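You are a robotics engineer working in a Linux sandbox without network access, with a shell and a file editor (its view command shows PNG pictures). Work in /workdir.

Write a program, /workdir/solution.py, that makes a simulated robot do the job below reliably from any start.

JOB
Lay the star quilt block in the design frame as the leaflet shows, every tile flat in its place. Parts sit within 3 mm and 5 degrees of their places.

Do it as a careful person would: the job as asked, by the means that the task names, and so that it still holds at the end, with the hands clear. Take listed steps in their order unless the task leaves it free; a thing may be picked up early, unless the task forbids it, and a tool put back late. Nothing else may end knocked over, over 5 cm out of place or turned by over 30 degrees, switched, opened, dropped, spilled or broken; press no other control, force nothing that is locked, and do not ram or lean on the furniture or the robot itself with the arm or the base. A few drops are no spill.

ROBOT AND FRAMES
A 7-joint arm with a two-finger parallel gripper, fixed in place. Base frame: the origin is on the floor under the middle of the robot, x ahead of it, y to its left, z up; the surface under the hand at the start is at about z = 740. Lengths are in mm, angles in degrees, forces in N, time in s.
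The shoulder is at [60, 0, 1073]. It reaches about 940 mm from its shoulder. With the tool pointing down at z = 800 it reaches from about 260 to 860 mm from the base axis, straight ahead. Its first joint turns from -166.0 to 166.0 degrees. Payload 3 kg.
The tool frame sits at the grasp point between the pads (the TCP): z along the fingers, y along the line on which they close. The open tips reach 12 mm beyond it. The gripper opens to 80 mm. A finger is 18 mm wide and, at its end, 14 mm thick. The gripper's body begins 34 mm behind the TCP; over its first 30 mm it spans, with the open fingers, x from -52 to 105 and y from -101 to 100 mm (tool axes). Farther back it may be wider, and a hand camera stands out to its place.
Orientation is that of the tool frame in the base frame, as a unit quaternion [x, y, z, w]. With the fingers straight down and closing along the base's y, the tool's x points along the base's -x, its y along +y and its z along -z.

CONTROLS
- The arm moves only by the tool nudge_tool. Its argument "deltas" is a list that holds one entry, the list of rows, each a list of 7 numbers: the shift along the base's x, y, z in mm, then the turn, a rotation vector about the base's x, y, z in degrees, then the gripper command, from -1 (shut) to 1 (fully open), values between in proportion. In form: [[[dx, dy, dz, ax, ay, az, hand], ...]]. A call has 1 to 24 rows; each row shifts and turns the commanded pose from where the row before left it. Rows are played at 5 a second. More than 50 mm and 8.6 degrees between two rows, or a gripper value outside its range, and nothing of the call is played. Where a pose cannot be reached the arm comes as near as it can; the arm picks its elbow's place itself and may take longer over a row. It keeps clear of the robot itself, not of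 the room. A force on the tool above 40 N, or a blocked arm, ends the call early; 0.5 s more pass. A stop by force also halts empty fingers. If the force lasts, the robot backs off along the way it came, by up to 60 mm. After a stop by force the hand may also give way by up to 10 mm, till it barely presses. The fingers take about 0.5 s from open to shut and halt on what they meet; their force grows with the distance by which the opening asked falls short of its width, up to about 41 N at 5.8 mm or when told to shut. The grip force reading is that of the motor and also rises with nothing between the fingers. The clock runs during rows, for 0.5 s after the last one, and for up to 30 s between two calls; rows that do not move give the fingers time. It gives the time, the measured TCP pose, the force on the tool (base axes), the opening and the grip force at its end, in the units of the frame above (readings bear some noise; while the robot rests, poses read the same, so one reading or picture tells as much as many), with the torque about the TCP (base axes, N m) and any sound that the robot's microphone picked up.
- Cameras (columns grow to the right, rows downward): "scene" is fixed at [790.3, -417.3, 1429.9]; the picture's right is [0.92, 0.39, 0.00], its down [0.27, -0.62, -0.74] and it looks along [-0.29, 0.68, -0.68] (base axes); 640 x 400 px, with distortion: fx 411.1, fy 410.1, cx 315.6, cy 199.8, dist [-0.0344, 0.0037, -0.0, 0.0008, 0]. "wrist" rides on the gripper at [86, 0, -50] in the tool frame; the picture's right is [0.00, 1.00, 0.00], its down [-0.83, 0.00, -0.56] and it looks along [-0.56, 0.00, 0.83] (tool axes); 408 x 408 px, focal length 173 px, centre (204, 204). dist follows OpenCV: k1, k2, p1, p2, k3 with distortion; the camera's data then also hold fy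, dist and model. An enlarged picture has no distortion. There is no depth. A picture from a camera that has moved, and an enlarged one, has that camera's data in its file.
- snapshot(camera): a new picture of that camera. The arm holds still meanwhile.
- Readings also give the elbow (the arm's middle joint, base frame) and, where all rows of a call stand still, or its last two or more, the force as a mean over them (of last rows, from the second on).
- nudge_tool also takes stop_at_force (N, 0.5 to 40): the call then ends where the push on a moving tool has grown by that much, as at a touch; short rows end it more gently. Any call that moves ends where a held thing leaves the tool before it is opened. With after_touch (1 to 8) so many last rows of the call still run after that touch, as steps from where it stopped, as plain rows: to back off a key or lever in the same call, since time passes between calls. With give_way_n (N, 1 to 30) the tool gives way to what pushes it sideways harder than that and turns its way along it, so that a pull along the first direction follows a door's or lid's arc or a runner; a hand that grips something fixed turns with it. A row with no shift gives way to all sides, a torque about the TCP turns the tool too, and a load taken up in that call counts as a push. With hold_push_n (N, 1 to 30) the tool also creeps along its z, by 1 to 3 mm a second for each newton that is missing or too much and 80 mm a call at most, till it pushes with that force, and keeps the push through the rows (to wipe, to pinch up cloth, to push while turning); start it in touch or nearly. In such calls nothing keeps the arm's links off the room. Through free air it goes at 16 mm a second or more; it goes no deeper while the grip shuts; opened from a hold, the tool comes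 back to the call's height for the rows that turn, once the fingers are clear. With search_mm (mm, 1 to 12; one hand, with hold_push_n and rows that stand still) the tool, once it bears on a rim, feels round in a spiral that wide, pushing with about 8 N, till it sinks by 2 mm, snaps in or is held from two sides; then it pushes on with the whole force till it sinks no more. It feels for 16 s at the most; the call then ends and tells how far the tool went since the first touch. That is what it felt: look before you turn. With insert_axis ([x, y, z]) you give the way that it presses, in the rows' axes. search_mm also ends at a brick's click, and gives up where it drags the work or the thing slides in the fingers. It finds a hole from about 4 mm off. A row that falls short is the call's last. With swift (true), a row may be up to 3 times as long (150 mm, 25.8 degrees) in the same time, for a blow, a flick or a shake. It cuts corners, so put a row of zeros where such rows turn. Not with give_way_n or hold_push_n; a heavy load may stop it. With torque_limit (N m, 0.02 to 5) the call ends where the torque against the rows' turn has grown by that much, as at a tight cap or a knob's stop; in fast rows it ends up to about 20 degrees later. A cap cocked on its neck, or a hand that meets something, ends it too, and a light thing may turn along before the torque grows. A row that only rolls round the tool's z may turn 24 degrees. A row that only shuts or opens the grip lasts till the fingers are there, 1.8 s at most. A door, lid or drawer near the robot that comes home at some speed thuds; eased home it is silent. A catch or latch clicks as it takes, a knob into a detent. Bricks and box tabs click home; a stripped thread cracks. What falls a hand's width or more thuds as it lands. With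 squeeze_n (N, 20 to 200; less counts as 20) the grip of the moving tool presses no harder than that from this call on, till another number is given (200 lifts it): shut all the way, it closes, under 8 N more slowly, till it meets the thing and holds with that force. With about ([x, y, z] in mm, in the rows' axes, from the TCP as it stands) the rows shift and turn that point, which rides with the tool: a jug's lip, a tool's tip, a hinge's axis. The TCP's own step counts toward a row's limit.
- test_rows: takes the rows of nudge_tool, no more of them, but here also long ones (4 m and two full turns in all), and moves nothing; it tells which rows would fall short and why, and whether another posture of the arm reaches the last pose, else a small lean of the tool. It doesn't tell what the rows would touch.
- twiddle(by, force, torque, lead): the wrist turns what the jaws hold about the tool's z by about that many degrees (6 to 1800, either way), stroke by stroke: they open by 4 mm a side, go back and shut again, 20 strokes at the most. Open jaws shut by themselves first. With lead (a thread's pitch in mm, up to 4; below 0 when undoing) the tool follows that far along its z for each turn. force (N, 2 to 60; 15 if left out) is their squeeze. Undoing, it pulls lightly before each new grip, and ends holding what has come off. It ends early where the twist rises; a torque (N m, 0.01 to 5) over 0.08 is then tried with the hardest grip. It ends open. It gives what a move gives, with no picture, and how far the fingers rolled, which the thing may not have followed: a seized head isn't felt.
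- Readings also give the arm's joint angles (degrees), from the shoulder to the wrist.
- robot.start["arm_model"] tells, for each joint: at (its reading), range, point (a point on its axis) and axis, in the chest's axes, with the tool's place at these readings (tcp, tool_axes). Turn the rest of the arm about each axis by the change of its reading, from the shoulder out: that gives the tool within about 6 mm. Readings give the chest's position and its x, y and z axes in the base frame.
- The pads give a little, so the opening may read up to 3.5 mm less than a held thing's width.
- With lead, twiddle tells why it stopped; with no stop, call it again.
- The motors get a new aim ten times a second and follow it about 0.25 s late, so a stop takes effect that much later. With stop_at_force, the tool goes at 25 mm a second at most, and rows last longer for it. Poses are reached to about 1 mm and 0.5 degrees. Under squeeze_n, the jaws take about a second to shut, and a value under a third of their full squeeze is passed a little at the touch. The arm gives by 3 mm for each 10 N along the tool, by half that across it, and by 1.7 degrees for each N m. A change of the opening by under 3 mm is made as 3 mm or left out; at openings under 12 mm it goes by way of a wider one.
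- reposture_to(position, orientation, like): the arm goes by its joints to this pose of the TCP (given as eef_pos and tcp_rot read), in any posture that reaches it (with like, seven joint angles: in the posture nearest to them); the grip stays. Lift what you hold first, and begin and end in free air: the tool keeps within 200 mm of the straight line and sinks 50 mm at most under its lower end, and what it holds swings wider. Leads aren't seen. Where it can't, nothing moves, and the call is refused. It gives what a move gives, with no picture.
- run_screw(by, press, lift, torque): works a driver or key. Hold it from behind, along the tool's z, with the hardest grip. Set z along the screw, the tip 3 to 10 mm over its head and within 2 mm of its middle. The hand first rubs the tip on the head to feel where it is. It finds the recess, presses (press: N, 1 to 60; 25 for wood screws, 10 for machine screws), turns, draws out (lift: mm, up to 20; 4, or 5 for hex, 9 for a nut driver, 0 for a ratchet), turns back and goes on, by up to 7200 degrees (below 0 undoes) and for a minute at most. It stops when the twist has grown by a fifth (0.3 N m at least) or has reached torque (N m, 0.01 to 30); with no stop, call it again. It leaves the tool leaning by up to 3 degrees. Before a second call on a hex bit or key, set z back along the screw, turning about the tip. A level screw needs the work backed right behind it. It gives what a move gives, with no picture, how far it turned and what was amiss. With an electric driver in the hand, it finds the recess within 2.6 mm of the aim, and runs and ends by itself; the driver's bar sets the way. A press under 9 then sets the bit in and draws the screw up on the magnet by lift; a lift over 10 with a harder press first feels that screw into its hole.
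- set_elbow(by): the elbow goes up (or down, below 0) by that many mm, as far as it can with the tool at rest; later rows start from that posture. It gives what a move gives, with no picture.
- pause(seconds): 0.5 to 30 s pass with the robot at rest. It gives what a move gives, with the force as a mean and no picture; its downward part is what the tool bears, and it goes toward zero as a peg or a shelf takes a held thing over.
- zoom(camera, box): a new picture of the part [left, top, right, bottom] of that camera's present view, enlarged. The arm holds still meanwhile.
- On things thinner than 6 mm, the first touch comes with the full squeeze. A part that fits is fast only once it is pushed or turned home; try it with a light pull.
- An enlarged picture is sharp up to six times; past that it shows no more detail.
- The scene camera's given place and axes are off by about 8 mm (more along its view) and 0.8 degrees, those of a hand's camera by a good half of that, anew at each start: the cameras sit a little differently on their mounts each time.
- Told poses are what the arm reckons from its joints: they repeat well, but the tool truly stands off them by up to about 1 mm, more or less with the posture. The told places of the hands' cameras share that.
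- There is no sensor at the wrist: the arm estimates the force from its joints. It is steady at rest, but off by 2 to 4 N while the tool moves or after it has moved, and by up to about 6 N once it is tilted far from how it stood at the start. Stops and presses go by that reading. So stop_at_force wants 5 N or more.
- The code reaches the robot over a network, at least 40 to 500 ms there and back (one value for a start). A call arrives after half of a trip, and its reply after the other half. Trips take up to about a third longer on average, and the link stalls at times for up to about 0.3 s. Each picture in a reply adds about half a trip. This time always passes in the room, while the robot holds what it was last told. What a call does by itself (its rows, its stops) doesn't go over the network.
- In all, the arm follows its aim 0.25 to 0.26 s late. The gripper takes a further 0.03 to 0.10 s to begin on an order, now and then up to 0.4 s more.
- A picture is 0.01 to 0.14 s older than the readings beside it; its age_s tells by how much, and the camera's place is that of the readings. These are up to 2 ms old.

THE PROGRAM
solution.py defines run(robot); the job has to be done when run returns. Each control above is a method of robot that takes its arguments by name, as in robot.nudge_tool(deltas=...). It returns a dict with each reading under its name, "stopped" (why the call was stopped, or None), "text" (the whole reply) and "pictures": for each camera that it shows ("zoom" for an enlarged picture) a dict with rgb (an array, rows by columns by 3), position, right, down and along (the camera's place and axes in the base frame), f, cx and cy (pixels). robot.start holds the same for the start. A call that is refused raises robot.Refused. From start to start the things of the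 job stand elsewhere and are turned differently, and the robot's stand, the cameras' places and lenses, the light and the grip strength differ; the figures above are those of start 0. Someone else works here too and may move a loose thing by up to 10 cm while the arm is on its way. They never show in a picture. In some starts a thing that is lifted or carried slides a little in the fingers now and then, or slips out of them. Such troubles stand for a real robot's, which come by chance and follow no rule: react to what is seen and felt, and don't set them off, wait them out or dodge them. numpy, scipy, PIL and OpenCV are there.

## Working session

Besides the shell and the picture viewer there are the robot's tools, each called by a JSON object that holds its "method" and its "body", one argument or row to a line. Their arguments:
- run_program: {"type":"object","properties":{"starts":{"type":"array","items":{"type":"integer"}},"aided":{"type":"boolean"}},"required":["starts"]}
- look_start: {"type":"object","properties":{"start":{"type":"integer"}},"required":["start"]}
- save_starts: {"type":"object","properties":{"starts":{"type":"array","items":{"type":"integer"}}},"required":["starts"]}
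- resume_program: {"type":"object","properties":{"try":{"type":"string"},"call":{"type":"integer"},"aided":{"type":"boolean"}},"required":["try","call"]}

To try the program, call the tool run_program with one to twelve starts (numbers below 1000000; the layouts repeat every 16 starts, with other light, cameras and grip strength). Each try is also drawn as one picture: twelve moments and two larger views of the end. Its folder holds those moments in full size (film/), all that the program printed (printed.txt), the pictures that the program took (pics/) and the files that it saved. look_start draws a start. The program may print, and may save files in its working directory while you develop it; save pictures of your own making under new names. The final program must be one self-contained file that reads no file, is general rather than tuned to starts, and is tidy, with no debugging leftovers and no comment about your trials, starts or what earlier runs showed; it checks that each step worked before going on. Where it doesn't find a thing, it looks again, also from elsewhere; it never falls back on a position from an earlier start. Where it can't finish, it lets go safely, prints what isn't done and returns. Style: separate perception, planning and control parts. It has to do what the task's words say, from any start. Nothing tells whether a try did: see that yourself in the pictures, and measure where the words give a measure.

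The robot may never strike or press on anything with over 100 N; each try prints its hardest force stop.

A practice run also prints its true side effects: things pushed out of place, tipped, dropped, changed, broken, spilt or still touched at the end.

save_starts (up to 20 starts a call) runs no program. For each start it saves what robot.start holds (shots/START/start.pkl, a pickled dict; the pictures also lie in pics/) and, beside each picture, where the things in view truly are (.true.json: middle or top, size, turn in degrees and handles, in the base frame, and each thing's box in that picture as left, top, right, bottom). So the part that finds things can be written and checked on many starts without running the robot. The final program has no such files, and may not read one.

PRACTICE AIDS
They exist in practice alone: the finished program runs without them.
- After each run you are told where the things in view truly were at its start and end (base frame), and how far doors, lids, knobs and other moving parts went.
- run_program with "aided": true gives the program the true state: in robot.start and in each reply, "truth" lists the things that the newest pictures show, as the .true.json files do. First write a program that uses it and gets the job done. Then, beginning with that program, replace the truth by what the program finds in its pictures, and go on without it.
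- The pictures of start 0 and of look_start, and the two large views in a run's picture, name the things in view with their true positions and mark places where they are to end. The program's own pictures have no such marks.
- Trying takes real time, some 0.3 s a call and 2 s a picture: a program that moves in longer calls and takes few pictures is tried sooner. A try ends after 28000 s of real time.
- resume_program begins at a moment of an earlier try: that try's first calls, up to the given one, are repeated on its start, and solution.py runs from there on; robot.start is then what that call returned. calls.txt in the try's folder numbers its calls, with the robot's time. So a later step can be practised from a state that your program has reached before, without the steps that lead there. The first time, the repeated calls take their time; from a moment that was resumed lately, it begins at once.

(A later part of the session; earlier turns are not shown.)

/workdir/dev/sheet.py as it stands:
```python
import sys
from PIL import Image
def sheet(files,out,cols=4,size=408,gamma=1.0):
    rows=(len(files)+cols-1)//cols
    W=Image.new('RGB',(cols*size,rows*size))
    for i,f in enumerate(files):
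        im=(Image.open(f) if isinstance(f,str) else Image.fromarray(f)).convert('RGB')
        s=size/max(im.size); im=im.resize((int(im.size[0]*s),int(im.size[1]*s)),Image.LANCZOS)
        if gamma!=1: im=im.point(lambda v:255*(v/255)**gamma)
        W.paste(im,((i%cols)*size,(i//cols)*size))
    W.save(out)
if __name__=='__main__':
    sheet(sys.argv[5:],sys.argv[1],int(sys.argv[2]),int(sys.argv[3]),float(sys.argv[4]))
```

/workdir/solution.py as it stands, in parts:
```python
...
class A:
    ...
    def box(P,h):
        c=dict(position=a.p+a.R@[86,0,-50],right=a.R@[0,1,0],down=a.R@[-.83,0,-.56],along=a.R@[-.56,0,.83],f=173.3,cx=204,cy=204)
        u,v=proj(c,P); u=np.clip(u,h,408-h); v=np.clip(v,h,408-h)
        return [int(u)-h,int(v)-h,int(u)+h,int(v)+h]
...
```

View /tmp/a.png

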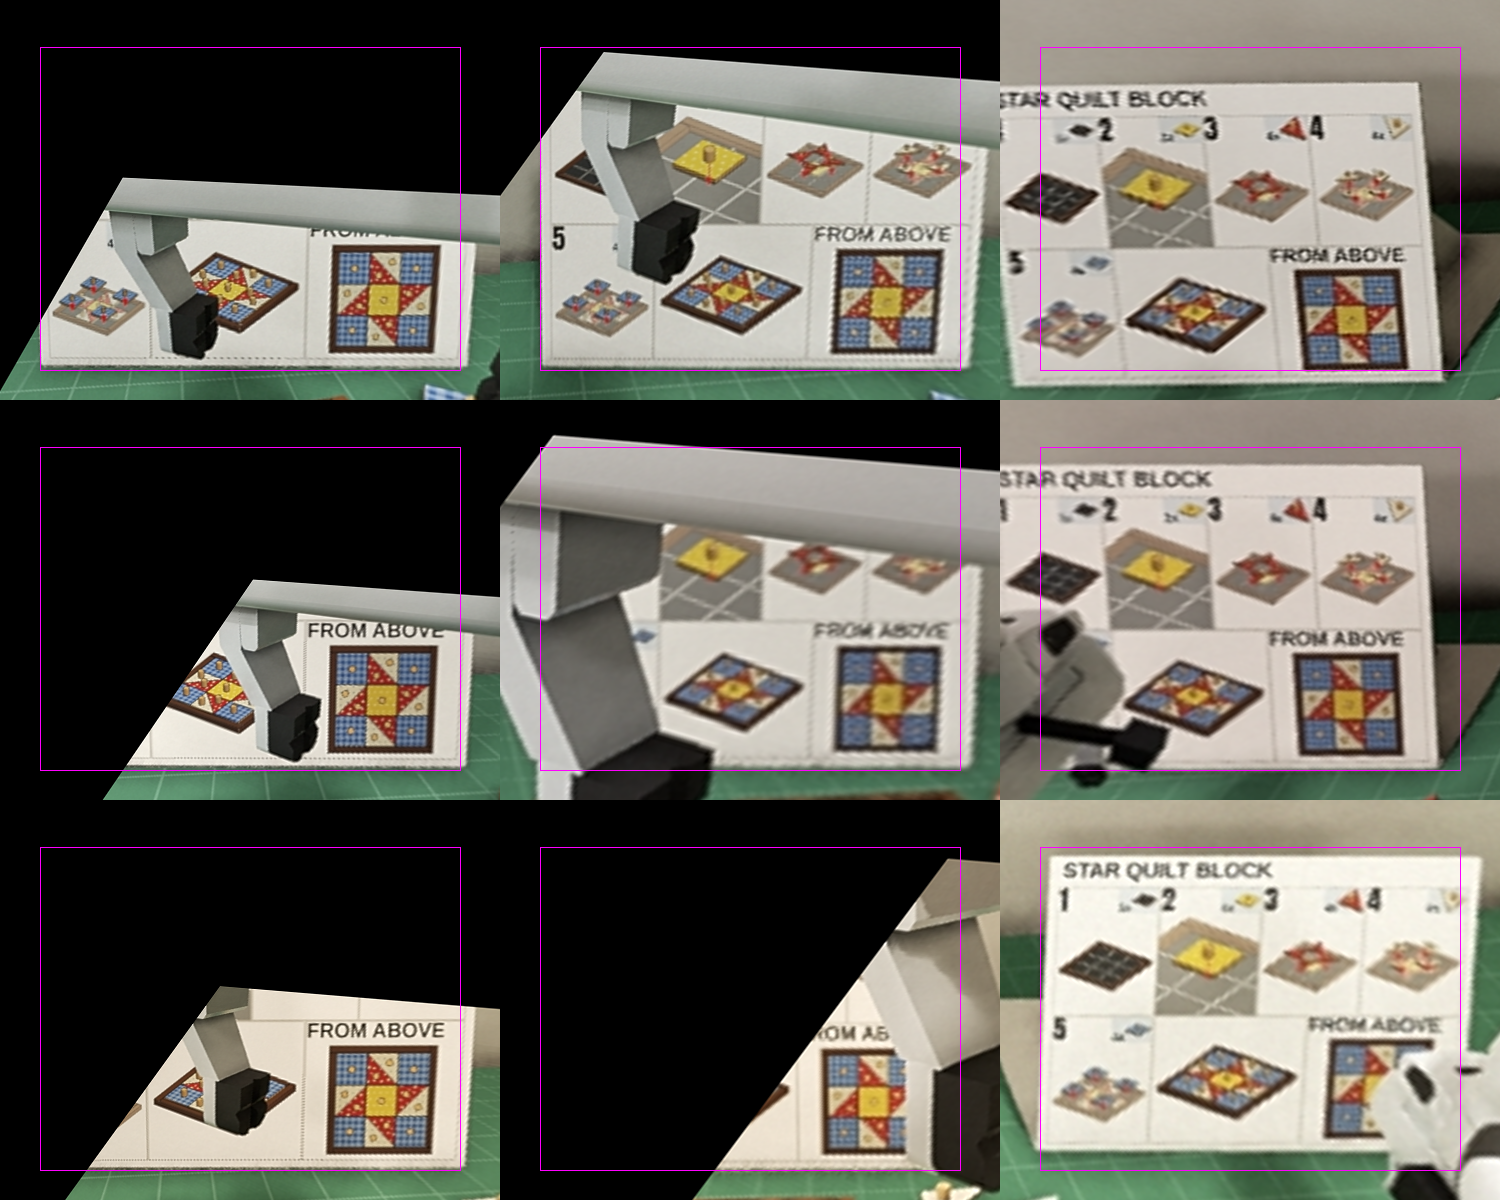

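```bash
mkdir -p /workdir/src; cd /workdir/src; cat > 1_head.py <<'E'
"""Lays the star quilt block in the design frame, in the order and pattern of the leaflet.

Lengths are in mm and angles in degrees. A pose is a 4 x 4 matrix. The origin of a tile is on its
underside below the knob, that of the frame on the table below its middle, and that of the leaflet
in the middle of its foot, with y pointing away from the reader.
"""
from dataclasses import dataclass
from functools import cached_property

import cv2
import numpy as np
from scipy.ndimage import gaussian_filter1d, map_coordinates
from scipy.optimize import least_squares
from scipy.spatial.transform import Rotation

# ----------------------------------------------------------------------------------------------
# The kit
# ----------------------------------------------------------------------------------------------

TABLE = 740.0
CELL = 60.0
FRAME_OUTER, FRAME_INNER, FRAME_FLOOR, FRAME_TOP = 105.0, 90.0, 9.0, 16.0
CHAMFER_WIDTH, CHAMFER_HEIGHT = 2.0, 3.0
PLATE, KNOB_TOP, KNOB_RADIUS = 8.0, 23.0, 7.0
PLAY = 0.3
KNOB_INSET = CELL / (2 + np.sqrt(2))
SQUARE = (CELL / 2 - PLAY) * np.array([[-1, -1], [1, -1], [1, 1], [-1, 1]])
TRIANGLE = (KNOB_INSET - PLAY) * np.array([[-1, -1], [1 + np.sqrt(2), -1], [-1, 1 + np.sqrt(2)]])
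LEAFLET_HALF, LEAFLET_LENGTH, LEAFLET_LEAN = 210.0, 297.0, 63.0
DIAGRAM_AT, DIAGRAM_CELL = np.array([128.0, 69.0]), 28.5


@dataclass(frozen=True, eq=False)
class Kind:
    """A sort of tile. `contrast` weighs R, G and B so that its cloth stands out from all else."""
    name: str
    outline: np.ndarray
    period: int
    contrast: tuple


YELLOW = Kind("yellow", SQUARE, 90, (0, 1, -1))
RED = Kind("red", TRIANGLE, 360, (1, -1, 0))
CREAM = Kind("cream", TRIANGLE, 360, (0, 0, 1))
BLUE = Kind("blue", SQUARE, 90, (0, 0, 1))
STEPS = (YELLOW, RED, CREAM, BLUE)


@dataclass(eq=False)
class Tile:
    """A tile that is not yet laid, with its pose in the base frame."""
    kind: Kind
    pose: np.ndarray
    failures: int = 0


@dataclass(eq=False)
class Slot:
    """The place of one tile, with its pose in the design frame."""
    kind: Kind
    pose: np.ndarray
    filled: bool = False


def star_slots(mirrored):
    """The thirteen places of the block, for either way round that the star's points may lean."""
    side = -1 if mirrored else 1
    shift = CELL / 2 - KNOB_INSET
    lean = 90 if mirrored else 0
    slots = [Slot(YELLOW, flat(0, 0, FRAME_FLOOR))]
    for quarter in range(4):
        turn = flat(0, 0, FRAME_FLOOR, 90 * quarter)
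        slots += [Slot(RED, turn @ flat(-side * shift, CELL - shift, 0, lean)),
                  Slot(CREAM, turn @ flat(side * shift, CELL + shift, 0, lean + 180)),
                  Slot(BLUE, turn @ flat(CELL, CELL, 0))]
    return slots


# ----------------------------------------------------------------------------------------------
# Geometry
# ----------------------------------------------------------------------------------------------

def make_pose(position, rotation):
    pose = np.eye(4)
    pose[:3, :3], pose[:3, 3] = rotation, position
    return pose


def motion(six):
    """The pose of a shift and a rotation vector."""
    return make_pose(six[:3], Rotation.from_rotvec(six[3:6], degrees=True).as_matrix())


def six_of(pose):
    return np.r_[pose[:3, 3], Rotation.from_matrix(pose[:3, :3]).as_rotvec(degrees=True)]


def flat(x, y, z, yaw=0.0):
    return motion([x, y, z, 0, 0, yaw])


def shifted(pose, x=0.0, y=0.0, z=0.0):
    return flat(x, y, z) @ pose


def inverse(pose):
    return np.linalg.inv(pose)


def transform(pose, points):
    return np.asarray(points, float) @ pose[:3, :3].T + pose[:3, 3]


def yaw_of(pose):
    return np.degrees(np.arctan2(pose[1, 0], pose[0, 0]))


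def slope_of(pose):
    return np.degrees(np.arccos(min(1.0, abs(pose[2, 2]))))


def apart(a, b):
    """The level distance between two poses."""
    return np.linalg.norm(a[:2, 3] - b[:2, 3])


def wrap(angle, period=360):
    return (angle + period / 2) % period - period / 2


def at_height(points, z):
    points = np.asarray(points, float)
    return np.concatenate([points, np.full(points.shape[:-1] + (1,), z)], axis=-1)


def circle(radius, count=12):
    angles = np.linspace(0, 2 * np.pi, count, endpoint=False)
    return radius * np.c_[np.cos(angles), np.sin(angles)]


def box_corners(box):
    return np.array([[x, y, z] for x in box[0] for y in box[1] for z in box[2]], float)


def outside_by(outline, x, y):
    """How far points lie outside a convex, anticlockwise outline (below 0: inside)."""
    sides = np.roll(outline, -1, axis=0) - outline
    sides = sides / np.linalg.norm(sides, axis=1)[:, None]
    return np.max([(x - p[0]) * s[1] - (y - p[1]) * s[0] for p, s in zip(outline, sides)], axis=0)


def leaflet_face(leaflet):
    return leaflet @ motion([0, 0, 0, LEAFLET_LEAN, 0, 0])


def tile_solids(kind, pose):
    """The plate and the knob of a tile, each as the corner points of a convex solid."""
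    parts = ((kind.outline, 0, PLATE), (circle(KNOB_RADIUS), PLATE, KNOB_TOP))
    return [transform(pose, np.vstack([at_height(rim, low), at_height(rim, high)]))
            for rim, low, high in parts]


def finger_boxes(opening):
    """The tips and shanks of both fingers, as ranges along the tool's axes."""
    half = opening / 2
    return [((-width, width), sorted((side * (half + near), side * (half + far))), along)
            for side in (-1, 1)
            for width, near, far, along in ((9, 0, 14, (-9, 12)), (10, 6, 22, (-20, -9)),
                                            (11, 10, 32, (-36, -20)))]


E
cat > 2_perception.py <<'E'
# ----------------------------------------------------------------------------------------------
# Perception
# ----------------------------------------------------------------------------------------------

MAT_COLOUR = np.array([0.61, 1.0, 0.80], np.float32)


def ramp(value, low, high):
    return np.clip((value - low) / (high - low), 0, 1)


def told_pose(picture):
    axes = np.c_[picture["right"], picture["down"], picture["along"]]
    return make_pose(picture["position"], Rotation.from_matrix(axes).as_matrix())


def white_balance(rgb):
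    """Gains that bring the mat to its own colour, or None where too little of it shows."""
    pixels = rgb.reshape(-1, 3).astype(np.float32)
    mat = (pixels[:, 1] > 1.2 * pixels[:, 0]) & (pixels[:, 1] > 1.08 * pixels[:, 2])
    mat &= pixels[:, 1] > 25
    if mat.mean() < 0.04:
        return None
    return MAT_COLOUR / np.median(pixels[mat], axis=0)


class View:
    """A picture together with the camera that took it."""

    def __init__(self, picture, correction, gains, tool=None, opening=None):
        self.rgb = np.asarray(picture["rgb"], np.float32) * gains
        self.told = told_pose(picture)
        self.correction = correction
        self.focal = np.array([picture["f"], picture.get("fy", picture["f"])])
        self.centre = np.array([picture["cx"], picture["cy"]]) - 0.5
        self.distortion = picture.get("dist")
        self.tool, self.opening = tool, opening

    @property
    def pose(self):
        return self.told @ self.correction

    def project(self, points, correction=None):
        """The pixels of points; far out of the picture for those that it can't show."""
        pose = self.pose if correction is None else self.told @ correction
        local = (np.asarray(points, float) - pose[:3, 3]) @ pose[:3, :3]
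        xy = local[..., :2] / np.maximum(local[..., 2:], 1e-3)
        xy = np.clip(xy, -30, 30)
        if self.distortion is not None:
            k1, k2, p1, p2, k3 = self.distortion
            x, y = xy[..., 0], xy[..., 1]
            r2 = np.minimum(x * x + y * y, 2.0)
            radial = 1 + r2 * (k1 + r2 * (k2 + r2 * k3))
            xy = np.stack([x * radial + 2 * p1 * x * y + p2 * (r2 + 2 * x * x),
                           y * radial + 2 * p2 * x * y + p1 * (r2 + 2 * y * y)], axis=-1)
        return xy * self.focal + self.centre

    def hidden(self, solids=(), margin=1.0):
        """The mask of the pixels that the hand or the given convex solids cover."""
        solids = list(solids)
        if self.tool is not None:
            boxes = finger_boxes(self.opening) + [((-30, 24), (-105, 105), (-60, -34))]
            solids += [transform(self.tool, box_corners(box)) for box in boxes]
        mask = np.zeros(self.rgb.shape[:2], np.uint8)
        for solid in solids:
            grown = solid + margin * np.sign(solid - solid.mean(axis=0))
            cv2.fillConvexPoly(mask, cv2.convexHull(self.project(grown).round().astype(np.int32)), 1)
        return mask

    def sample(self, image, points, outside=0.0):
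        """The values of an image of this view at points in space."""
        pixels = self.project(points)
        return map_coordinates(image, [pixels[..., 1], pixels[..., 0]], order=1, cval=outside)

    @cached_property
    def colours(self):
        """For each colour of the scene, how well each pixel agrees with it, from 0 to 1."""
        r, g, b = np.moveaxis(cv2.GaussianBlur(self.rgb, (0, 0), 0.7) + 0.02, -1, 0)
        low, high = np.minimum(np.minimum(r, g), b), np.maximum(np.maximum(r, g), b)
        layers = {
            "mat": ramp(g / r, 1.1, 1.25) * ramp(g / b, 1.0, 1.1),
            "yellow": ramp(g / b, 1.25, 1.6) * ramp(g / r, 0.8, 0.88) * ramp(r / g, 0.8, 0.95)
            * ramp(g, 0.6, 0.9),
            "red": ramp(r / g, 1.6, 2.2) * ramp(r, 0.5, 0.8),
            "blue": ramp(b / r, 1.08, 1.25) * ramp(b / g, 1.02, 1.12) * ramp(b, 0.6, 0.9),
            "cream": ramp(low, 0.8, 1.15) * ramp(low / high, 0.68, 0.8) * ramp(r / b, 0.82, 0.92),
            "rim": ramp(r / g, 1.1, 1.25) * ramp(g / r, 0.35, 0.45) * ramp(g, 1.1, 0.85),
        }
        layers["seen"] = np.ones_like(g)
        seen = 1 - self.hidden()
        return {name: (layer * seen).astype(np.float32) for name, layer in layers.items()}

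    def mat_bounds(self, border):
        """The corners of the part of the table on which this view shows the mat, or None."""
        axis = np.arange(-1300, 1300, 20.0)
        grid = np.stack(np.meshgrid(axis, axis), axis=-1)
        mat = (self.sample(self.colours["mat"], at_height(grid, TABLE)) > 0.7).astype(np.uint8)
        cells = grid[cv2.morphologyEx(mat, cv2.MORPH_OPEN, np.ones((2, 2), np.uint8)) > 0]
        return (cells.min(axis=0) - border, cells.max(axis=0) + border) if len(cells) else None

    def shows_mat(self, places, radius):
        """The share of bare mat that this view shows round each of the places."""
        disc = np.vstack([circle(radius), circle(radius / 2, 6)])
        points = at_height(np.asarray(places)[..., None, :] + disc, TABLE + PLATE / 2)
        return self.sample(self.colours["mat"], points).mean(axis=-1)


def search(view, plane, bounds, step, pattern, radius, yaws, least, spacing):
    """Slides and turns a pattern over a plane; gives its best matches as (score, x, y, yaw).

    The pattern maps its own coordinates to a list of (colour, weight, area).
    """
    xs, ys = (np.arange(low, high, step) for low, high in zip(*bounds))
    points = transform(plane, at_height(np.stack(np.meshgrid(xs, ys), axis=-1), 0))
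    pixels = view.project(points).astype(np.float32)
    span = np.arange(-int(radius / step), int(radius / step) + 1) * step
    u, v = np.meshgrid(span, span)
    layers, scores = {}, []
    for yaw in np.radians(yaws):
        kernels = {}
        turned = u * np.cos(yaw) + v * np.sin(yaw), v * np.cos(yaw) - u * np.sin(yaw)
        for colour, weight, area in pattern(*turned):
            kernels[colour] = kernels.get(colour, 0) + weight * area / area.sum()
            if colour not in layers:
                layers[colour] = cv2.remap(view.colours[colour], pixels, None, cv2.INTER_LINEAR)
        scores.append(sum(cv2.filter2D(layers[colour], -1, kernel.astype(np.float32),
                                       borderType=cv2.BORDER_CONSTANT)
                          for colour, kernel in kernels.items()))
    best, which = np.max(scores, axis=0), np.argmax(scores, axis=0)
    matches = []
    while best.max() >= least and len(matches) < 8:
        row, column = np.unravel_index(best.argmax(), best.shape)
        matches.append((float(best[row, column]), xs[column], ys[row], yaws[which[row, column]]))
        best[np.hypot(xs - xs[column], ys[:, None] - ys[row]) < spacing] = -np.inf
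    return matches


def find_frame(view):
    """The rough pose of the design frame: a brown square ring with mat round it, none inside."""
    def pattern(x, y):
        ring = np.maximum(abs(x), abs(y))
        return [("rim", 0.6, (ring > FRAME_INNER + 2) & (ring < FRAME_OUTER - 1)),
                ("mat", 0.4, (ring > FRAME_OUTER + 3) & (ring < FRAME_OUTER + 22)),
                ("mat", -0.6, ring < FRAME_OUTER), ("rim", -0.4, ring < FRAME_INNER - 10)]

    bounds = view.mat_bounds(130)
    matches = bounds and search(view, flat(0, 0, TABLE + FRAME_TOP), bounds, 3.0, pattern, 182,
                                np.arange(0, 90, 3), 0.45, 200)
    return flat(*matches[0][1:3], TABLE, matches[0][3]) if matches else None


def find_leaflet(view, frame):
    """The pose of the leaflet, from its foot: a line with paper behind it and mat round it."""
    def pattern(x, y):
        ends = (abs(x) > LEAFLET_HALF + 8) & (abs(x) < LEAFLET_HALF + 50) & (y > -15) & (y < 15)
        along = abs(x) < LEAFLET_HALF
        return [("mat", 0.3, along & (y > -25) & (y < -3)), ("mat", 0.3, ends),
                ("cream", 0.4, along & (y > 3) & (y < 25)),
                ("mat", -0.5, along & (y > 3) & (y < 60))]

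    middle = frame[:2, 3]
    facing = np.degrees(np.arctan2(middle[1], middle[0])) - 90
    matches = search(view, flat(0, 0, TABLE), (middle - 700, middle + 700), 4.0, pattern, 265,
                     facing + np.arange(-60, 61, 2), 0.6, 150)
    return [flat(x, y, TABLE, yaw) for _, x, y, yaw in matches[:3]]


def read_diagram(view, leaflet):
    """Reads the leaflet's view from above: (whether the star is mirrored, its offset), or None."""
    def pattern_for(mirrored):
        def pattern(x, y):
            block = at_height(np.stack([x, y], axis=-1) * CELL / DIAGRAM_CELL, 0)
            areas = {kind: np.zeros(x.shape, bool) for kind in STEPS}
            for slot in star_slots(mirrored):
                local = transform(inverse(slot.pose), block)
                areas[slot.kind] |= outside_by(slot.kind.outline, local[..., 0], local[..., 1]) < -2
            return [("yellow", 0.25, areas[YELLOW]), ("blue", 0.25, areas[BLUE]),
                    ("red", 0.5, areas[RED]), ("red", -0.5, areas[CREAM])]
        return pattern

    def red_in(mirrored, where):
        knobs = [slot.pose @ flat(0, 0, 0) for slot in star_slots(mirrored) if slot.kind is RED]
        tips = np.array([transform(knob, at_height(0.55 * TRIANGLE, 0)) for knob in knobs])
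        tips = tips.reshape(-1, 3)[:, :2]
        tips = tips[np.abs(tips).max(axis=1) > CELL]
        spots = (tips[:, None] + circle(3, 6)) * DIAGRAM_CELL / CELL + where
        return view.sample(view.colours["red"], transform(face, at_height(spots, 0))).mean()

    face = leaflet_face(leaflet)
    found = [(match, mirrored) for mirrored in (False, True)
             for match in search(view, face, (DIAGRAM_AT - 95, DIAGRAM_AT + 95), 1.0,
                                 pattern_for(mirrored), 45, [0], 0.45, 500)]
    if not found:
        return None
    (_, x, y, _), mirrored = max(found)
    if red_in(mirrored, (x, y)) < red_in(not mirrored, (x, y)) + 0.15:
        return None
    return mirrored, np.array([x, y]) - DIAGRAM_AT


def find_tiles(view, kind, bounds, step, height=0.0):
    """The rough poses of the tiles of one kind that lie at a height above the table."""
    def pattern(x, y):
        out = outside_by(kind.outline, x, y)
        cloth, ring = (out < -1) & (np.hypot(x, y) > KNOB_RADIUS), (out > 2) & (out < 12)
        return [(kind.name, 1.0, cloth), (kind.name, -1.0, ring), ("mat", -1.0, cloth)]

    matches = search(view, flat(0, 0, TABLE + height + PLATE), bounds, step, pattern, 72,
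                     np.arange(0, kind.period, 6), 0.3, 45)
    return [(score, flat(x, y, TABLE + height, yaw)) for score, x, y, yaw in matches]


@dataclass
class EdgePoints:
    """Points on a thing's edges, where a view shows them, and how many were looked for."""
    view: View
    model: np.ndarray
    normal: np.ndarray
    found: np.ndarray
    sought: int

    def errors(self, pose, correction=None):
        pixels = self.view.project(transform(pose, self.model), correction)
        return np.sum((pixels - self.found) * self.normal, axis=1)


def trace_edges(view, image, hidden, pose, edges, reach, least_inside, least_step):
    """Finds where an image steps down near each edge, given as (start, end, outward direction).

    Each edge is first settled as a whole straight line, so that the print on the cloth and the
    things behind it can't lead single points astray.
    """
    rows, sought = [np.zeros((0, 7))], 0
    for start, end, outward in edges:
        model = np.linspace(start, end, 44)[2:-2]
        points = transform(pose, model)
        shown = view.sample(hidden.astype(np.float32), points, outside=1.0) < 0.01
        if shown.sum() < 4:
            continue
        model, pixels = model[shown], view.project(points[shown])
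        along = pixels[-1] - pixels[0]
        if np.linalg.norm(along) < 6:
            continue
        share = (pixels - pixels[0]) @ along / (along @ along)
        along /= np.linalg.norm(along)
        normal = np.array([along[1], -along[0]])
        scale = (view.project(transform(pose, model + outward)) - pixels) @ normal
        normal *= np.sign(scale.mean())
        width = int(2 * np.clip(reach * np.abs(scale).max(), 2.0, 30.0))
        offsets = np.arange(-width - 6, width + 7) / 2
        grid = (pixels[:, None, None] + offsets[:, None, None] * normal
                + np.arange(-1.5, 2)[:, None] * along)
        profile = map_coordinates(image, [grid[..., 1], grid[..., 0]], order=1,
                                  mode="nearest").mean(axis=2)
        step = -5 * gaussian_filter1d(profile, 1.5, axis=1, order=1)
        inside = ramp(np.roll(profile, 3, axis=1), least_inside - 0.1, least_inside + 0.1)
        vote = np.clip(step, 0, 3 * least_step) * inside
        ends = np.arange(6, 2 * width + 7)
        lines = np.rint(ends[:, None, None] * (1 - share) + ends[:, None] * share).astype(int)
        lines = lines.reshape(-1, len(share)).clip(6, ends[-1])
        index = np.arange(len(share))
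        nearness = 1 - 0.25 * np.mean(offsets[lines] ** 2, axis=1) / offsets[-1] ** 2
        line = lines[np.argmax(vote[index, lines].sum(axis=1) * nearness)]
        peak = line - 2 + step[index[:, None], line[:, None] + np.arange(-2, 3)].argmax(axis=1)
        before, top, after = (step[index, peak + k] for k in (-1, 0, 1))
        good = (top > least_step) & (top >= before) & (top >= after) & (inside[index, peak] > 0.5)
        fine = offsets[peak] + 0.25 * (before - after) / np.minimum(before - 2 * top + after, -1e-6)
        sought += len(model)
        rows.append(np.c_[model, np.tile(normal, (len(model), 1)),
                          pixels + fine[:, None] * normal][good])
    rows = np.vstack(rows)
    return EdgePoints(view, rows[:, :3], rows[:, 3:5], rows[:, 5:], sought)


def trace_frame(view, frame, reach, solids=()):
    """The outer and inner outline of the frame's rim, as far as they stand against other things."""
    eye = transform(inverse(frame), view.pose[:3, 3])
    edges = []
    for quarter in range(4):
        turn = flat(0, 0, 0, 90 * quarter)
        out, _, up = transform(inverse(turn), eye)
        lines = [(FRAME_OUTER, FRAME_TOP, 1)] if out < FRAME_OUTER else []
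        if out > FRAME_INNER + 5:
            steep = (up - FRAME_TOP) * CHAMFER_WIDTH > (out - FRAME_INNER) * CHAMFER_HEIGHT
            lines.append((FRAME_INNER, FRAME_TOP - CHAMFER_HEIGHT, -1) if steep
                         else (FRAME_INNER + CHAMFER_WIDTH, FRAME_TOP, -1))
        edges += [transform(turn, [[x, -x, z], [x, x, z], [way, 0, 0]]) for x, z, way in lines]
    image = view.rgb[..., 0] - view.rgb[..., 1]
    return trace_edges(view, image, view.hidden(solids, 2.0), frame, edges, reach, 0.0, 0.07)


def trace_tile(view, kind, pose, reach, solids=()):
    """The outline of a tile's cloth."""
    hidden = view.hidden([tile_solids(kind, pose)[1], *solids], 1.5)
    image = view.rgb @ np.array(kind.contrast, np.float32)
    rings = np.vstack([share * np.linspace(a, b, 12) for share in (0.6, 0.7, 0.8)
                       for a, b in zip(kind.outline, np.roll(kind.outline, -1, axis=0))])
    cloth = transform(pose, at_height(rings, PLATE))
    values = view.sample(image, cloth)[view.sample(hidden.astype(np.float32), cloth, 1.0) < 0.01]
    level = max(np.percentile(values, 65), 0.25) if len(values) else np.inf
    corners = at_height(kind.outline, PLATE)
    edges = [(a, b, np.cross(b - a, [0, 0, 1]) / np.linalg.norm(b - a))
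             for a, b in zip(corners, np.roll(corners, -1, axis=0))]
    return trace_edges(view, image / level, hidden, pose, edges, reach, 0.58, 0.15)


@dataclass
class Fit:
    """A fitted pose, with the number and the share of the edge points that agree with it."""
    pose: np.ndarray
    count: int
    share: float


EDGE_NOISE = 0.4


def robust(errors):
    """Pixel errors, scaled by their noise and flattened where they are large."""
    return np.sign(errors) * np.sqrt(np.log1p((errors / EDGE_NOISE) ** 2))


def agreement(traces, errors):
    count = int(np.sum(np.abs(errors) < 2 * EDGE_NOISE))
    return count, count / max(1, sum(trace.sought for trace in traces))


def fit_pose(trace, views, guess, spread, reaches):
    """Fits a thing to its edges; `spread` tells how far each of its six freedoms may be off."""
    def errors(six):
        return np.concatenate([t.errors(guess @ motion(six)) for t in traces])

    six = np.zeros(6)
    for reach in reaches:
        traces = [trace(view, guess @ motion(six), reach) for view in views]
        six = least_squares(lambda s: np.r_[errors(s) / EDGE_NOISE / 3, s / spread], six,
                            loss="soft_l1", max_nfev=20).x
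        six = least_squares(lambda s: np.r_[robust(errors(s)), s / spread], six, max_nfev=20).x
    return Fit(guess @ motion(six), *agreement(traces, errors(six)))


def fit_frame(views, guess, spread, reaches, solids=()):
    return fit_pose(lambda view, pose, reach: trace_frame(view, pose, reach, solids),
                    views, guess, np.array(spread), reaches)


def fit_tile(views, kind, guess, spread, reaches, solids=()):
    return fit_pose(lambda view, pose, reach: trace_tile(view, kind, pose, reach, solids),
                    views, guess, np.array(spread), reaches)


def calibrate(views, outlines, frame, spread):
    """Finds the camera's offset from its told place, and the frame, from views of the frame.

    `outlines` are rough poses of the frame, one as each view shows it. `spread` tells how far the
    camera's six freedoms and the frame's x, y and yaw may be off.
    """
    def unpack(x):
        return frame @ flat(x[6], x[7], 0, x[8]), motion(x[:6])

    def errors(x):
        return np.concatenate([trace.errors(*unpack(x)) for trace in traces])

    traces = []
    for view, outline in zip(views, outlines):
        outline = outline @ flat(0, 0, 0, 90 * round((yaw_of(frame) - yaw_of(outline)) / 90))
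        outline = fit_frame([view], outline, (20, 20, 15, 2, 2, 5), (14, 6, 3)).pose
        traces.append(trace_frame(view, outline, 1.5))
    x = np.zeros(9)
    x = least_squares(lambda v: np.r_[errors(v) / EDGE_NOISE, v / spread], x, loss="soft_l1").x
    x = least_squares(lambda v: np.r_[robust(errors(v)), v / spread], x).x
    pose, correction = unpack(x)
    shares = [agreement([trace], trace.errors(pose, correction))[1] for trace in traces]
    return correction, Fit(pose, agreement(traces, errors(x))[0], min(shares))


E
cd ../dev; cat > load.py <<'E'
import sys,types,pickle,json,time,numpy as np,cv2,glob
from PIL import Image
from sheet import sheet
np.set_printoptions(precision=2,suppress=True,linewidth=170)
src=''.join(open(f).read() for f in sorted(glob.glob('/workdir/src/[0-9]_*.py')))
S=types.ModuleType('S'); sys.modules['S']=S; exec(compile(src,'S','exec'),S.__dict__)
def start(s): return pickle.load(open(f'/workdir/shots/{s}/start.pkl','rb'))
def truth(s):
    T=json.load(open(f'/workdir/shots/{s}/pics/000_scene.true.json'))['things']
    return T
def true_pose(t):
    P=S.flat(t['centre'][0],t['centre'][1],740,t['yaw'])
    if 'triangle' in t['name']: P=P@S.flat(-12.2,-12.2,0)
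    return P
def draw(view,items,scale=1):
    im=np.clip(view.rgb*115,0,255).astype(np.uint8)
    im=cv2.resize(im,None,fx=scale,fy=scale,interpolation=cv2.INTER_CUBIC)
    for pts,col in items:
        p=(view.project(pts)+.5)*scale-.5
        cv2.polylines(im,[np.clip(p*16,-1e6,1e6).astype(np.int32)],True,col,1,cv2.LINE_AA,4)
    return im
def tile_line(kind,pose): return S.transform(pose,S.at_height(kind.outline,S.PLATE))
def frame_line(pose): return S.transform(pose,S.at_height(S.SQUARE/29.7*105,16))
def leaf_line(pose): return S.transform(S.leaflet_face(pose),[[-210,0,0],[210,0,0],[210,297,0],[-210,297,0]])
E
cat > t_coarse.py <<'E'
from load import *
ims=[]
for s in range(16):
    d=start(s); pic=d['pictures']['scene']; T=truth(s)
    v=S.View(pic,np.eye(4),S.white_balance(pic['rgb']))
    t0=time.time(); F=S.find_frame(v); t1=time.time()
    Ft=true_pose(T[0])
    corr,fit=S.calibrate([v],[F],Ft,np.array([8,8,12,.8,.8,.8,.3,.3,.3])); v.correction=corr
    t2=time.time(); Ls=S.find_leaflet(v,Ft); t3=time.time()
    rd=[S.read_diagram(v,L) for L in Ls]; t4=time.time()
    print(s,'frame err',S.six_of(S.inverse(Ft)@F)[:2],S.six_of(corr),fit.count,round(fit.share,2),'leaf',[(S.six_of(L)[[0,1,5]],r) for L,r in zip(Ls,rd)])
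    items=[(frame_line(Ft),(255,0,255))]+[(leaf_line(L),(255,0,255) if r else (0,0,255)) for L,r in zip(Ls,rd)]
    b=v.mat_bounds(40)
    for k in S.STEPS:
        out=[]
        for sc,P in S.find_tiles(v,k,b,3.0):
            c=[true_pose(t) for t in T if t['name'].startswith(k.name)]; c=min(c,key=lambda q:S.apart(q,P))
            ring=v.sample(v.colours['mat'],S.transform(P,S.at_height(k.outline*1.5,4))).mean()
            out.append(f'{sc:.2f}/{ring:.1f}/{S.apart(c,P):.0f}/{S.wrap(S.yaw_of(P)-S.yaw_of(c),k.period):.0f}')
            items.append((tile_line(k,P),(0,255,255)))
        print('    ',k.name,*out)
    print('   times',np.diff([t0,t1,t2,t3,t4,time.time()]))
    ims.append(draw(v,items))
Image.fromarray(np.vstack([np.hstack(ims[i:i+3]) for i in (0,3,6)])).save('/tmp/a.png')
Image.fromarray(np.vstack([np.hstack(ims[i:i+3]) for i in (9,12,13)])).save('/tmp/b.png')
E
python3 t_coarse.py
```

```text
0 frame err [ -1.55 -16.96] [ 7.29 -1.41 -7.87  0.02  0.38  0.39] 160 1.0 leaf [(array([627.  , 468.  , -50.54]), (False, array([ 6., -2.]))), (array([543.  , 684.  , -74.54]), None), (array([495.  , 828.  , -90.54]), None)]
     yellow 0.95/1.0/1/-2 0.53/0.0/798/16 0.33/0.0/753/-20
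     red 0.72/1.0/2/0 0.67/1.0/2/1 0.65/1.0/3/2 0.53/1.0/5/-3 0.31/0.0/460/2
     cream 0.96/1.0/3/1 0.81/1.0/2/-1 0.80/1.0/2/-2 0.79/0.0/585/-116 0.78/1.0/2/1 0.75/0.3/441/-167 0.72/0.0/527/-77 0.71/0.0/596/-173
     blue 0.92/1.0/2/2 0.90/1.0/1/2 0.87/1.0/1/1 0.82/1.0/1/3 0.34/0.0/209/-16 0.33/0.0/241/-22
   times [0.52 0.05 0.49 0.06 3.1 ]
1 frame err [-11.92   2.01] [ 2.37  0.71 -1.74 -0.48  0.03 -0.18] 160 1.0 leaf [(array([706.  , 536.  , -44.44]), (False, array([6., 0.]))), (array([ 598.  ,  884.  , -102.44]), None), (array([634.  , 736.  , -76.44]), None)]
     yellow 0.95/0.8/2/-3 0.58/0.0/547/9
     red 0.71/1.0/1/-1 0.63/1.0/1/-2 0.59/1.0/3/-3 0.50/1.0/2/-1
     cream 0.95/1.0/2/2 0.74/0.0/680/-99 0.73/0.0/561/129 0.69/0.3/127/63 0.68/0.3/385/128 0.67/0.0/1166/171 0.65/0.0/382/-87 0.65/0.3/668/159
     blue 0.95/1.0/4/-1 0.94/1.0/4/-2 0.68/0.5/6/0
   times [0.38 0.05 0.52 0.06 2.25]
2 frame err [11.21  6.57] [ 2.54  3.12  4.87 -0.42 -0.41 -0.41] 160 1.0 leaf [(array([664.  , 575.  , -38.63]), (False, array([-8., -2.]))), (array([784.  , 483.  , -34.63]), None)]
     yellow 0.90/1.0/1/1 0.66/0.0/757/43 0.61/0.0/790/37 0.32/0.0/469/-29
     red 0.59/1.0/5/2 0.57/1.0/3/-2 0.52/1.0/2/-5 0.49/1.0/3/-3 0.41/0.0/263/21 0.40/0.0/230/-159
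     cream 0.85/1.0/2/-1 0.80/0.0/346/41 0.75/1.0/3/3 0.68/1.0/2/-1 0.67/0.0/985/-33 0.59/0.0/427/179 0.58/0.0/524/5 0.56/0.0/508/59
     blue 0.92/0.8/2/1 0.91/1.0/1/2 0.88/1.0/3/-3 0.85/1.0/4/1 0.41/0.2/468/15 0.37/0.0/465/-3 0.36/0.5/341/-21 0.30/0.1/366/-9
   times [0.42 0.05 0.5  0.04 3.15]
3 frame err [-5.83 -0.11] [-5.66  4.1   6.74 -0.1   0.46  0.17] 160 1.0 leaf [(array([509.  , 645.  , -36.03]), (False, array([-7.,  1.]))), (array([389.  , 737.  , -40.03]), None), (array([629.  , 737.  , -62.03]), None)]
     yellow 0.91/1.0/1/-3 0.55/0.0/682/-33
     red 0.70/1.0/5/-3 0.68/1.0/2/0 0.63/1.0/2/-2 0.62/1.0/1/-4 0.39/0.0/434/-76 0.37/0.0/410/110
     cream 0.98/1.0/4/-2 0.93/1.0/3/2 0.91/1.0/3/-3 0.79/0.0/706/-104 0.75/0.0/366/-137 0.71/0.0/585/-38 0.68/0.0/270/46 0.67/0.0/917/45
     blue 0.93/1.0/3/0 0.92/1.0/2/0 0.90/1.0/4/2 0.87/1.0/2/-2
   times [0.46 0.05 0.5  0.06 2.3 ]
4 frame err [ 2.12 -7.78] [ 4.33  3.18 -1.47 -0.15  0.11 -0.09] 160 1.0 leaf [(array([714.  , 576.  , -53.77]), (False, array([ 4., -1.]))), (array([ 654.  ,  932.  , -107.77]), None), (array([678.  , 780.  , -83.77]), None)]
     yellow 0.96/1.0/1/-1 0.58/0.0/705/29
     red 0.67/1.0/0/-4 0.64/1.0/1/-0 0.54/1.0/2/-6 0.52/1.0/3/-3 0.33/0.0/206/-172
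     cream 0.94/1.0/2/1 0.94/0.7/1/2 0.89/1.0/2/-2 0.88/1.0/1/-2 0.73/0.0/341/10 0.72/0.0/574/-86 0.70/0.0/473/104 0.68/0.3/391/-70
     blue 0.96/1.0/2/-1 0.92/1.0/2/2 0.91/1.0/0/1 0.89/1.0/0/2
   times [0.43 0.05 0.49 0.06 3.09]
5 frame err [-15.06 -12.09] [11.78  2.92 18.41  0.44  0.14 -0.45] 160 1.0 leaf [(array([732.  , 593.  , -47.02]), None), (array([620.  , 941.  , -99.02]), None), (array([664.  , 797.  , -77.02]), None)]
     yellow 0.91/1.0/1/1 0.66/0.0/496/43
     red 0.62/1.0/4/-1 0.53/1.0/2/2 0.41/1.0/1/1
     cream 0.94/1.0/3/3 0.91/1.0/1/4 0.84/1.0/1/-2 0.78/1.0/3/3 0.71/0.0/319/-33 0.71/0.0/607/99 0.67/0.0/1103/-74 0.67/0.0/630/-33
     blue 0.93/1.0/3/-1 0.93/1.0/3/1 0.87/0.9/3/-2 0.85/1.0/2/-2 0.32/0.0/359/-37 0.32/0.0/322/-37
   times [0.4  0.06 0.49 0.06 3.16]
6 frame err [-26.95 -22.53] [-1.74 -0.32 -0.29  0.69 -0.51  0.2 ] 160 1.0 leaf [(array([777.  , 466.  , -41.71]), (False, array([-7., -2.]))), (array([1053.  ,  330.  ,   -3.71]), None)]
     yellow 0.81/1.0/4/-2 0.61/0.0/438/4 0.57/0.0/471/4
     red 0.71/1.0/0/2 0.64/1.0/2/-1 0.50/1.0/1/-6 0.44/0.7/1/-3 0.36/0.0/334/-39
     cream 0.85/1.0/2/0 0.83/1.0/0/4 0.82/1.0/1/-1 0.78/1.0/1/2 0.67/0.0/887/54 0.66/0.0/521/-166 0.65/0.0/425/-70 0.62/0.9/237/102
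     blue 0.92/1.0/2/-2 0.89/0.8/2/1 0.82/1.0/2/2 0.66/0.8/1/-4 0.34/0.2/227/-4 0.34/0.0/232/2 0.33/0.2/210/44
   times [0.35 0.05 0.5  0.04 1.74]
7 frame err [17. -2.] [ 4.89  2.14  5.39  0.64 -0.46  0.1 ] 160 1.0 leaf [(array([923. , 158. , -92.4]), (False, array([9., 1.]))), (array([655. , 602. , -90.4]), None), (array([1075. ,  486. , -138.4]), None)]
     yellow 0.91/1.0/3/-1 0.50/0.0/677/-19
     red 0.68/1.0/2/-1 0.66/1.0/3/0 0.60/1.0/4/-2 0.37/0.6/2/-5
     cream 0.94/1.0/1/1 0.87/1.0/2/1 0.84/1.0/1/1 0.70/0.3/445/-156 0.68/0.0/605/91 0.66/0.3/416/114 0.65/0.0/379/-29 0.64/0.3/346/-101
     blue 0.93/1.0/2/1 0.92/1.0/0/2 0.87/0.9/2/1 0.86/1.0/1/2 0.34/0.0/275/-10 0.32/0.0/250/-10
   times [0.3  0.05 0.51 0.06 2.08]
8 frame err [-16.32  -3.25] [-2.93  4.55  1.32 -0.32  0.82  0.12] 160 1.0 leaf [(array([562.  , 732.  , -49.68]), (False, array([ 7., -2.]))), (array([506.  , 916.  , -75.68]), None), (array([ 458.  , 1068.  ,  -97.68]), None)]
     yellow 0.92/1.0/3/-2 0.59/0.0/789/-8 0.38/0.0/744/-32
     red 0.65/1.0/0/-3 0.65/1.0/3/-1 0.56/1.0/3/-1 0.46/1.0/3/-3
     cream 0.92/1.0/1/1 0.80/0.7/3/2 0.80/0.0/449/-95 0.75/1.0/3/-1 0.75/1.0/2/-2 0.72/0.0/357/83 0.70/0.0/537/-8 0.68/0.0/366/133
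     blue 0.93/1.0/1/-1 0.92/1.0/0/3 0.86/1.0/1/-3 0.84/1.0/3/0 0.40/0.0/478/21 0.40/0.0/430/21 0.33/0.2/407/-15 0.33/0.2/367/33
   times [0.41 0.05 0.51 0.06 2.48]
9 frame err [-28.28  25.46] [  4.92   0.53 -14.89   0.74   1.37   0.41] 160 1.0 leaf [(array([707.  , 556.  , -61.13]), (False, array([-8.,  1.]))), (array([1015.  ,  368.  ,   -3.13]), None), (array([855.  , 468.  , -33.13]), None)]
     yellow 0.90/0.8/3/-3 0.69/0.0/466/-21
     red 0.61/1.0/1/-2 0.57/1.0/2/-1
     cream 0.90/1.0/1/2 0.90/1.0/2/-1 0.88/1.0/2/-3 0.85/0.7/1/-0 0.76/0.3/191/-151 0.74/0.3/526/75 0.73/0.0/371/69 0.63/0.0/244/-117
     blue 0.96/1.0/2/3 0.95/1.0/2/3 0.91/1.0/0/-2 0.90/1.0/2/3
   times [0.37 0.05 0.49 0.06 3.06]
10 frame err [-17.32  16.68] [ 0.45 -0.91  5.34  0.03  1.04 -0.23] 160 1.0 leaf [(array([653.  , 622.  , -52.56]), None), (array([961.  , 454.  ,  -2.56]), None), (array([821.  , 538.  , -26.56]), None)]
     yellow 0.84/1.0/2/-3 0.68/0.0/404/-45
     red 0.46/1.0/2/2 0.44/1.0/1/-1
     cream 0.91/1.0/1/1 0.89/1.0/2/1 0.87/1.0/2/-2 0.86/1.0/3/3 0.75/0.3/131/91 0.70/0.0/751/-80 0.65/0.0/402/-47 0.64/0.0/703/10
     blue 0.95/1.0/1/-2 0.90/0.8/2/-2 0.88/1.0/1/-1 0.84/1.0/2/-2
   times [0.62 0.05 0.47 0.05 2.24]
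11 frame err [-8.53  2.68] [ 3.6  -0.85  8.64 -0.1   0.1   0.1 ] 159 0.99 leaf [(array([640.  , 445.  , -47.53]), (False, array([-6., -2.]))), (array([964.  , 301.  ,   2.47]), None), (array([744.  , 333.  , -43.53]), None)]
     yellow 0.82/1.0/1/0 0.60/0.0/621/36 0.58/0.0/653/36
     red 0.64/1.0/3/1 0.62/1.0/1/0 0.43/0.8/3/2 0.41/1.0/0/-3 0.36/0.0/256/93 0.31/0.0/185/-87
     cream 0.93/1.0/2/3 0.91/1.0/2/-3 0.90/1.0/1/1 0.85/1.0/1/-3 0.72/0.0/544/-111 0.71/0.0/435/-51 0.71/0.0/821/-171 0.67/0.0/991/-53
     blue 0.90/1.0/2/2 0.90/1.0/2/-1 0.83/0.8/3/3 0.79/1.0/2/2 0.41/0.2/279/2 0.41/0.0/279/2 0.35/0.1/218/-34 0.33/0.5/163/-34
   times [0.45 0.05 0.49 0.06 3.18]
12 frame err [ 2.08 14.27] [ 1.51 -0.78  5.54 -0.45  0.34 -0.19] 160 1.0 leaf [(array([744.  , 399.  , -49.52]), None), (array([908.  , 335.  , -23.52]), None)]
     yellow 0.88/0.9/3/-3 0.70/0.0/595/-45
     red 0.42/1.0/3/-1 0.33/1.0/1/-5 0.31/1.0/1/1
     cream 0.90/1.0/3/1 0.90/1.0/2/-2 0.89/1.0/1/0 0.88/1.0/3/3 0.74/0.0/899/159 0.67/0.0/961/-101 0.67/0.0/473/171 0.65/0.0/417/-57
     blue 0.95/1.0/0/-1 0.95/1.0/1/-2 0.90/0.8/1/1 0.87/1.0/2/1 0.32/0.5/216/1
   times [0.46 0.05 0.5  0.04 2.29]
13 frame err [-3.37 15.29] [ 7.8  -1.65  8.39 -0.49  0.26  0.52] 160 1.0 leaf [(array([478.  , 568.  , -46.65]), (False, array([-3., -2.]))), (array([814.  , 452.  ,  11.35]), None), (array([378.  , 680.  , -48.65]), None)]
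     yellow 0.87/1.0/1/-2 0.72/0.0/504/-38
     red 0.56/0.7/1/3 0.55/1.0/2/-1 0.50/1.0/1/1 0.34/1.0/1/-3
     cream 0.90/1.0/1/0 0.88/1.0/0/0 0.84/1.0/3/-1 0.82/1.0/3/1 0.69/0.0/431/96 0.67/0.0/1090/66 0.67/0.0/546/79 0.63/0.7/318/175
     blue 0.93/1.0/1/3 0.92/1.0/3/-1 0.90/1.0/2/0 0.85/1.0/5/-1 0.38/0.3/358/24 0.36/0.0/385/30 0.32/0.5/269/24 0.31/0.2/315/30
   times [0.4  0.05 0.47 0.05 3.09]
14 frame err [-41.85 -12.11] [  4.05   1.56 -20.4    1.09  -0.02   0.67] 160 1.0 leaf [(array([749.  , 675.  , -54.37]), None), (array([1033.  ,  483.  ,  -10.37]), None), (array([841.  , 555.  , -50.37]), None)]
     yellow 0.84/1.0/1/-2 0.58/0.0/697/40 0.43/0.0/666/34
     red 0.61/1.0/2/2 0.41/1.0/1/-2
     cream 0.94/1.0/1/-2 0.93/1.0/2/2 0.87/1.0/3/1 0.86/0.7/1/3 0.71/0.3/665/117 0.68/0.0/540/-111 0.67/0.0/635/-111 0.66/0.0/961/-160
     blue 0.84/1.0/2/1 0.84/1.0/2/-2 0.79/0.8/0/-1 0.72/1.0/1/0 0.35/0.3/349/35 0.34/0.0/351/29
   times [0.42 0.05 0.5  0.06 2.19]
15 frame err [-31.75  -4.09] [ -1.     0.83 -11.93   0.75   0.77   1.07] 160 1.0 leaf [(array([678.  , 667.  , -38.73]), (False, array([-7.,  0.]))), (array([842.  , 643.  , -10.73]), None), (array([1018.  ,  599.  ,   15.27]), None)]
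     yellow 0.91/1.0/1/2 0.62/0.0/409/44
     red 0.67/1.0/2/0 0.63/1.0/2/-2 0.57/1.0/2/1 0.53/0.7/2/-6
     cream 0.98/1.0/0/1 0.95/1.0/1/1 0.94/1.0/1/-2 0.94/1.0/2/-2 0.67/0.0/1027/100 0.66/0.0/206/-149 0.65/0.0/484/-125 0.64/0.0/274/-101
     blue 0.94/1.0/1/-1 0.93/0.6/0/1 0.90/1.0/1/1 0.89/1.0/2/0
   times [0.39 0.05 0.48 0.05 3.  ]
```

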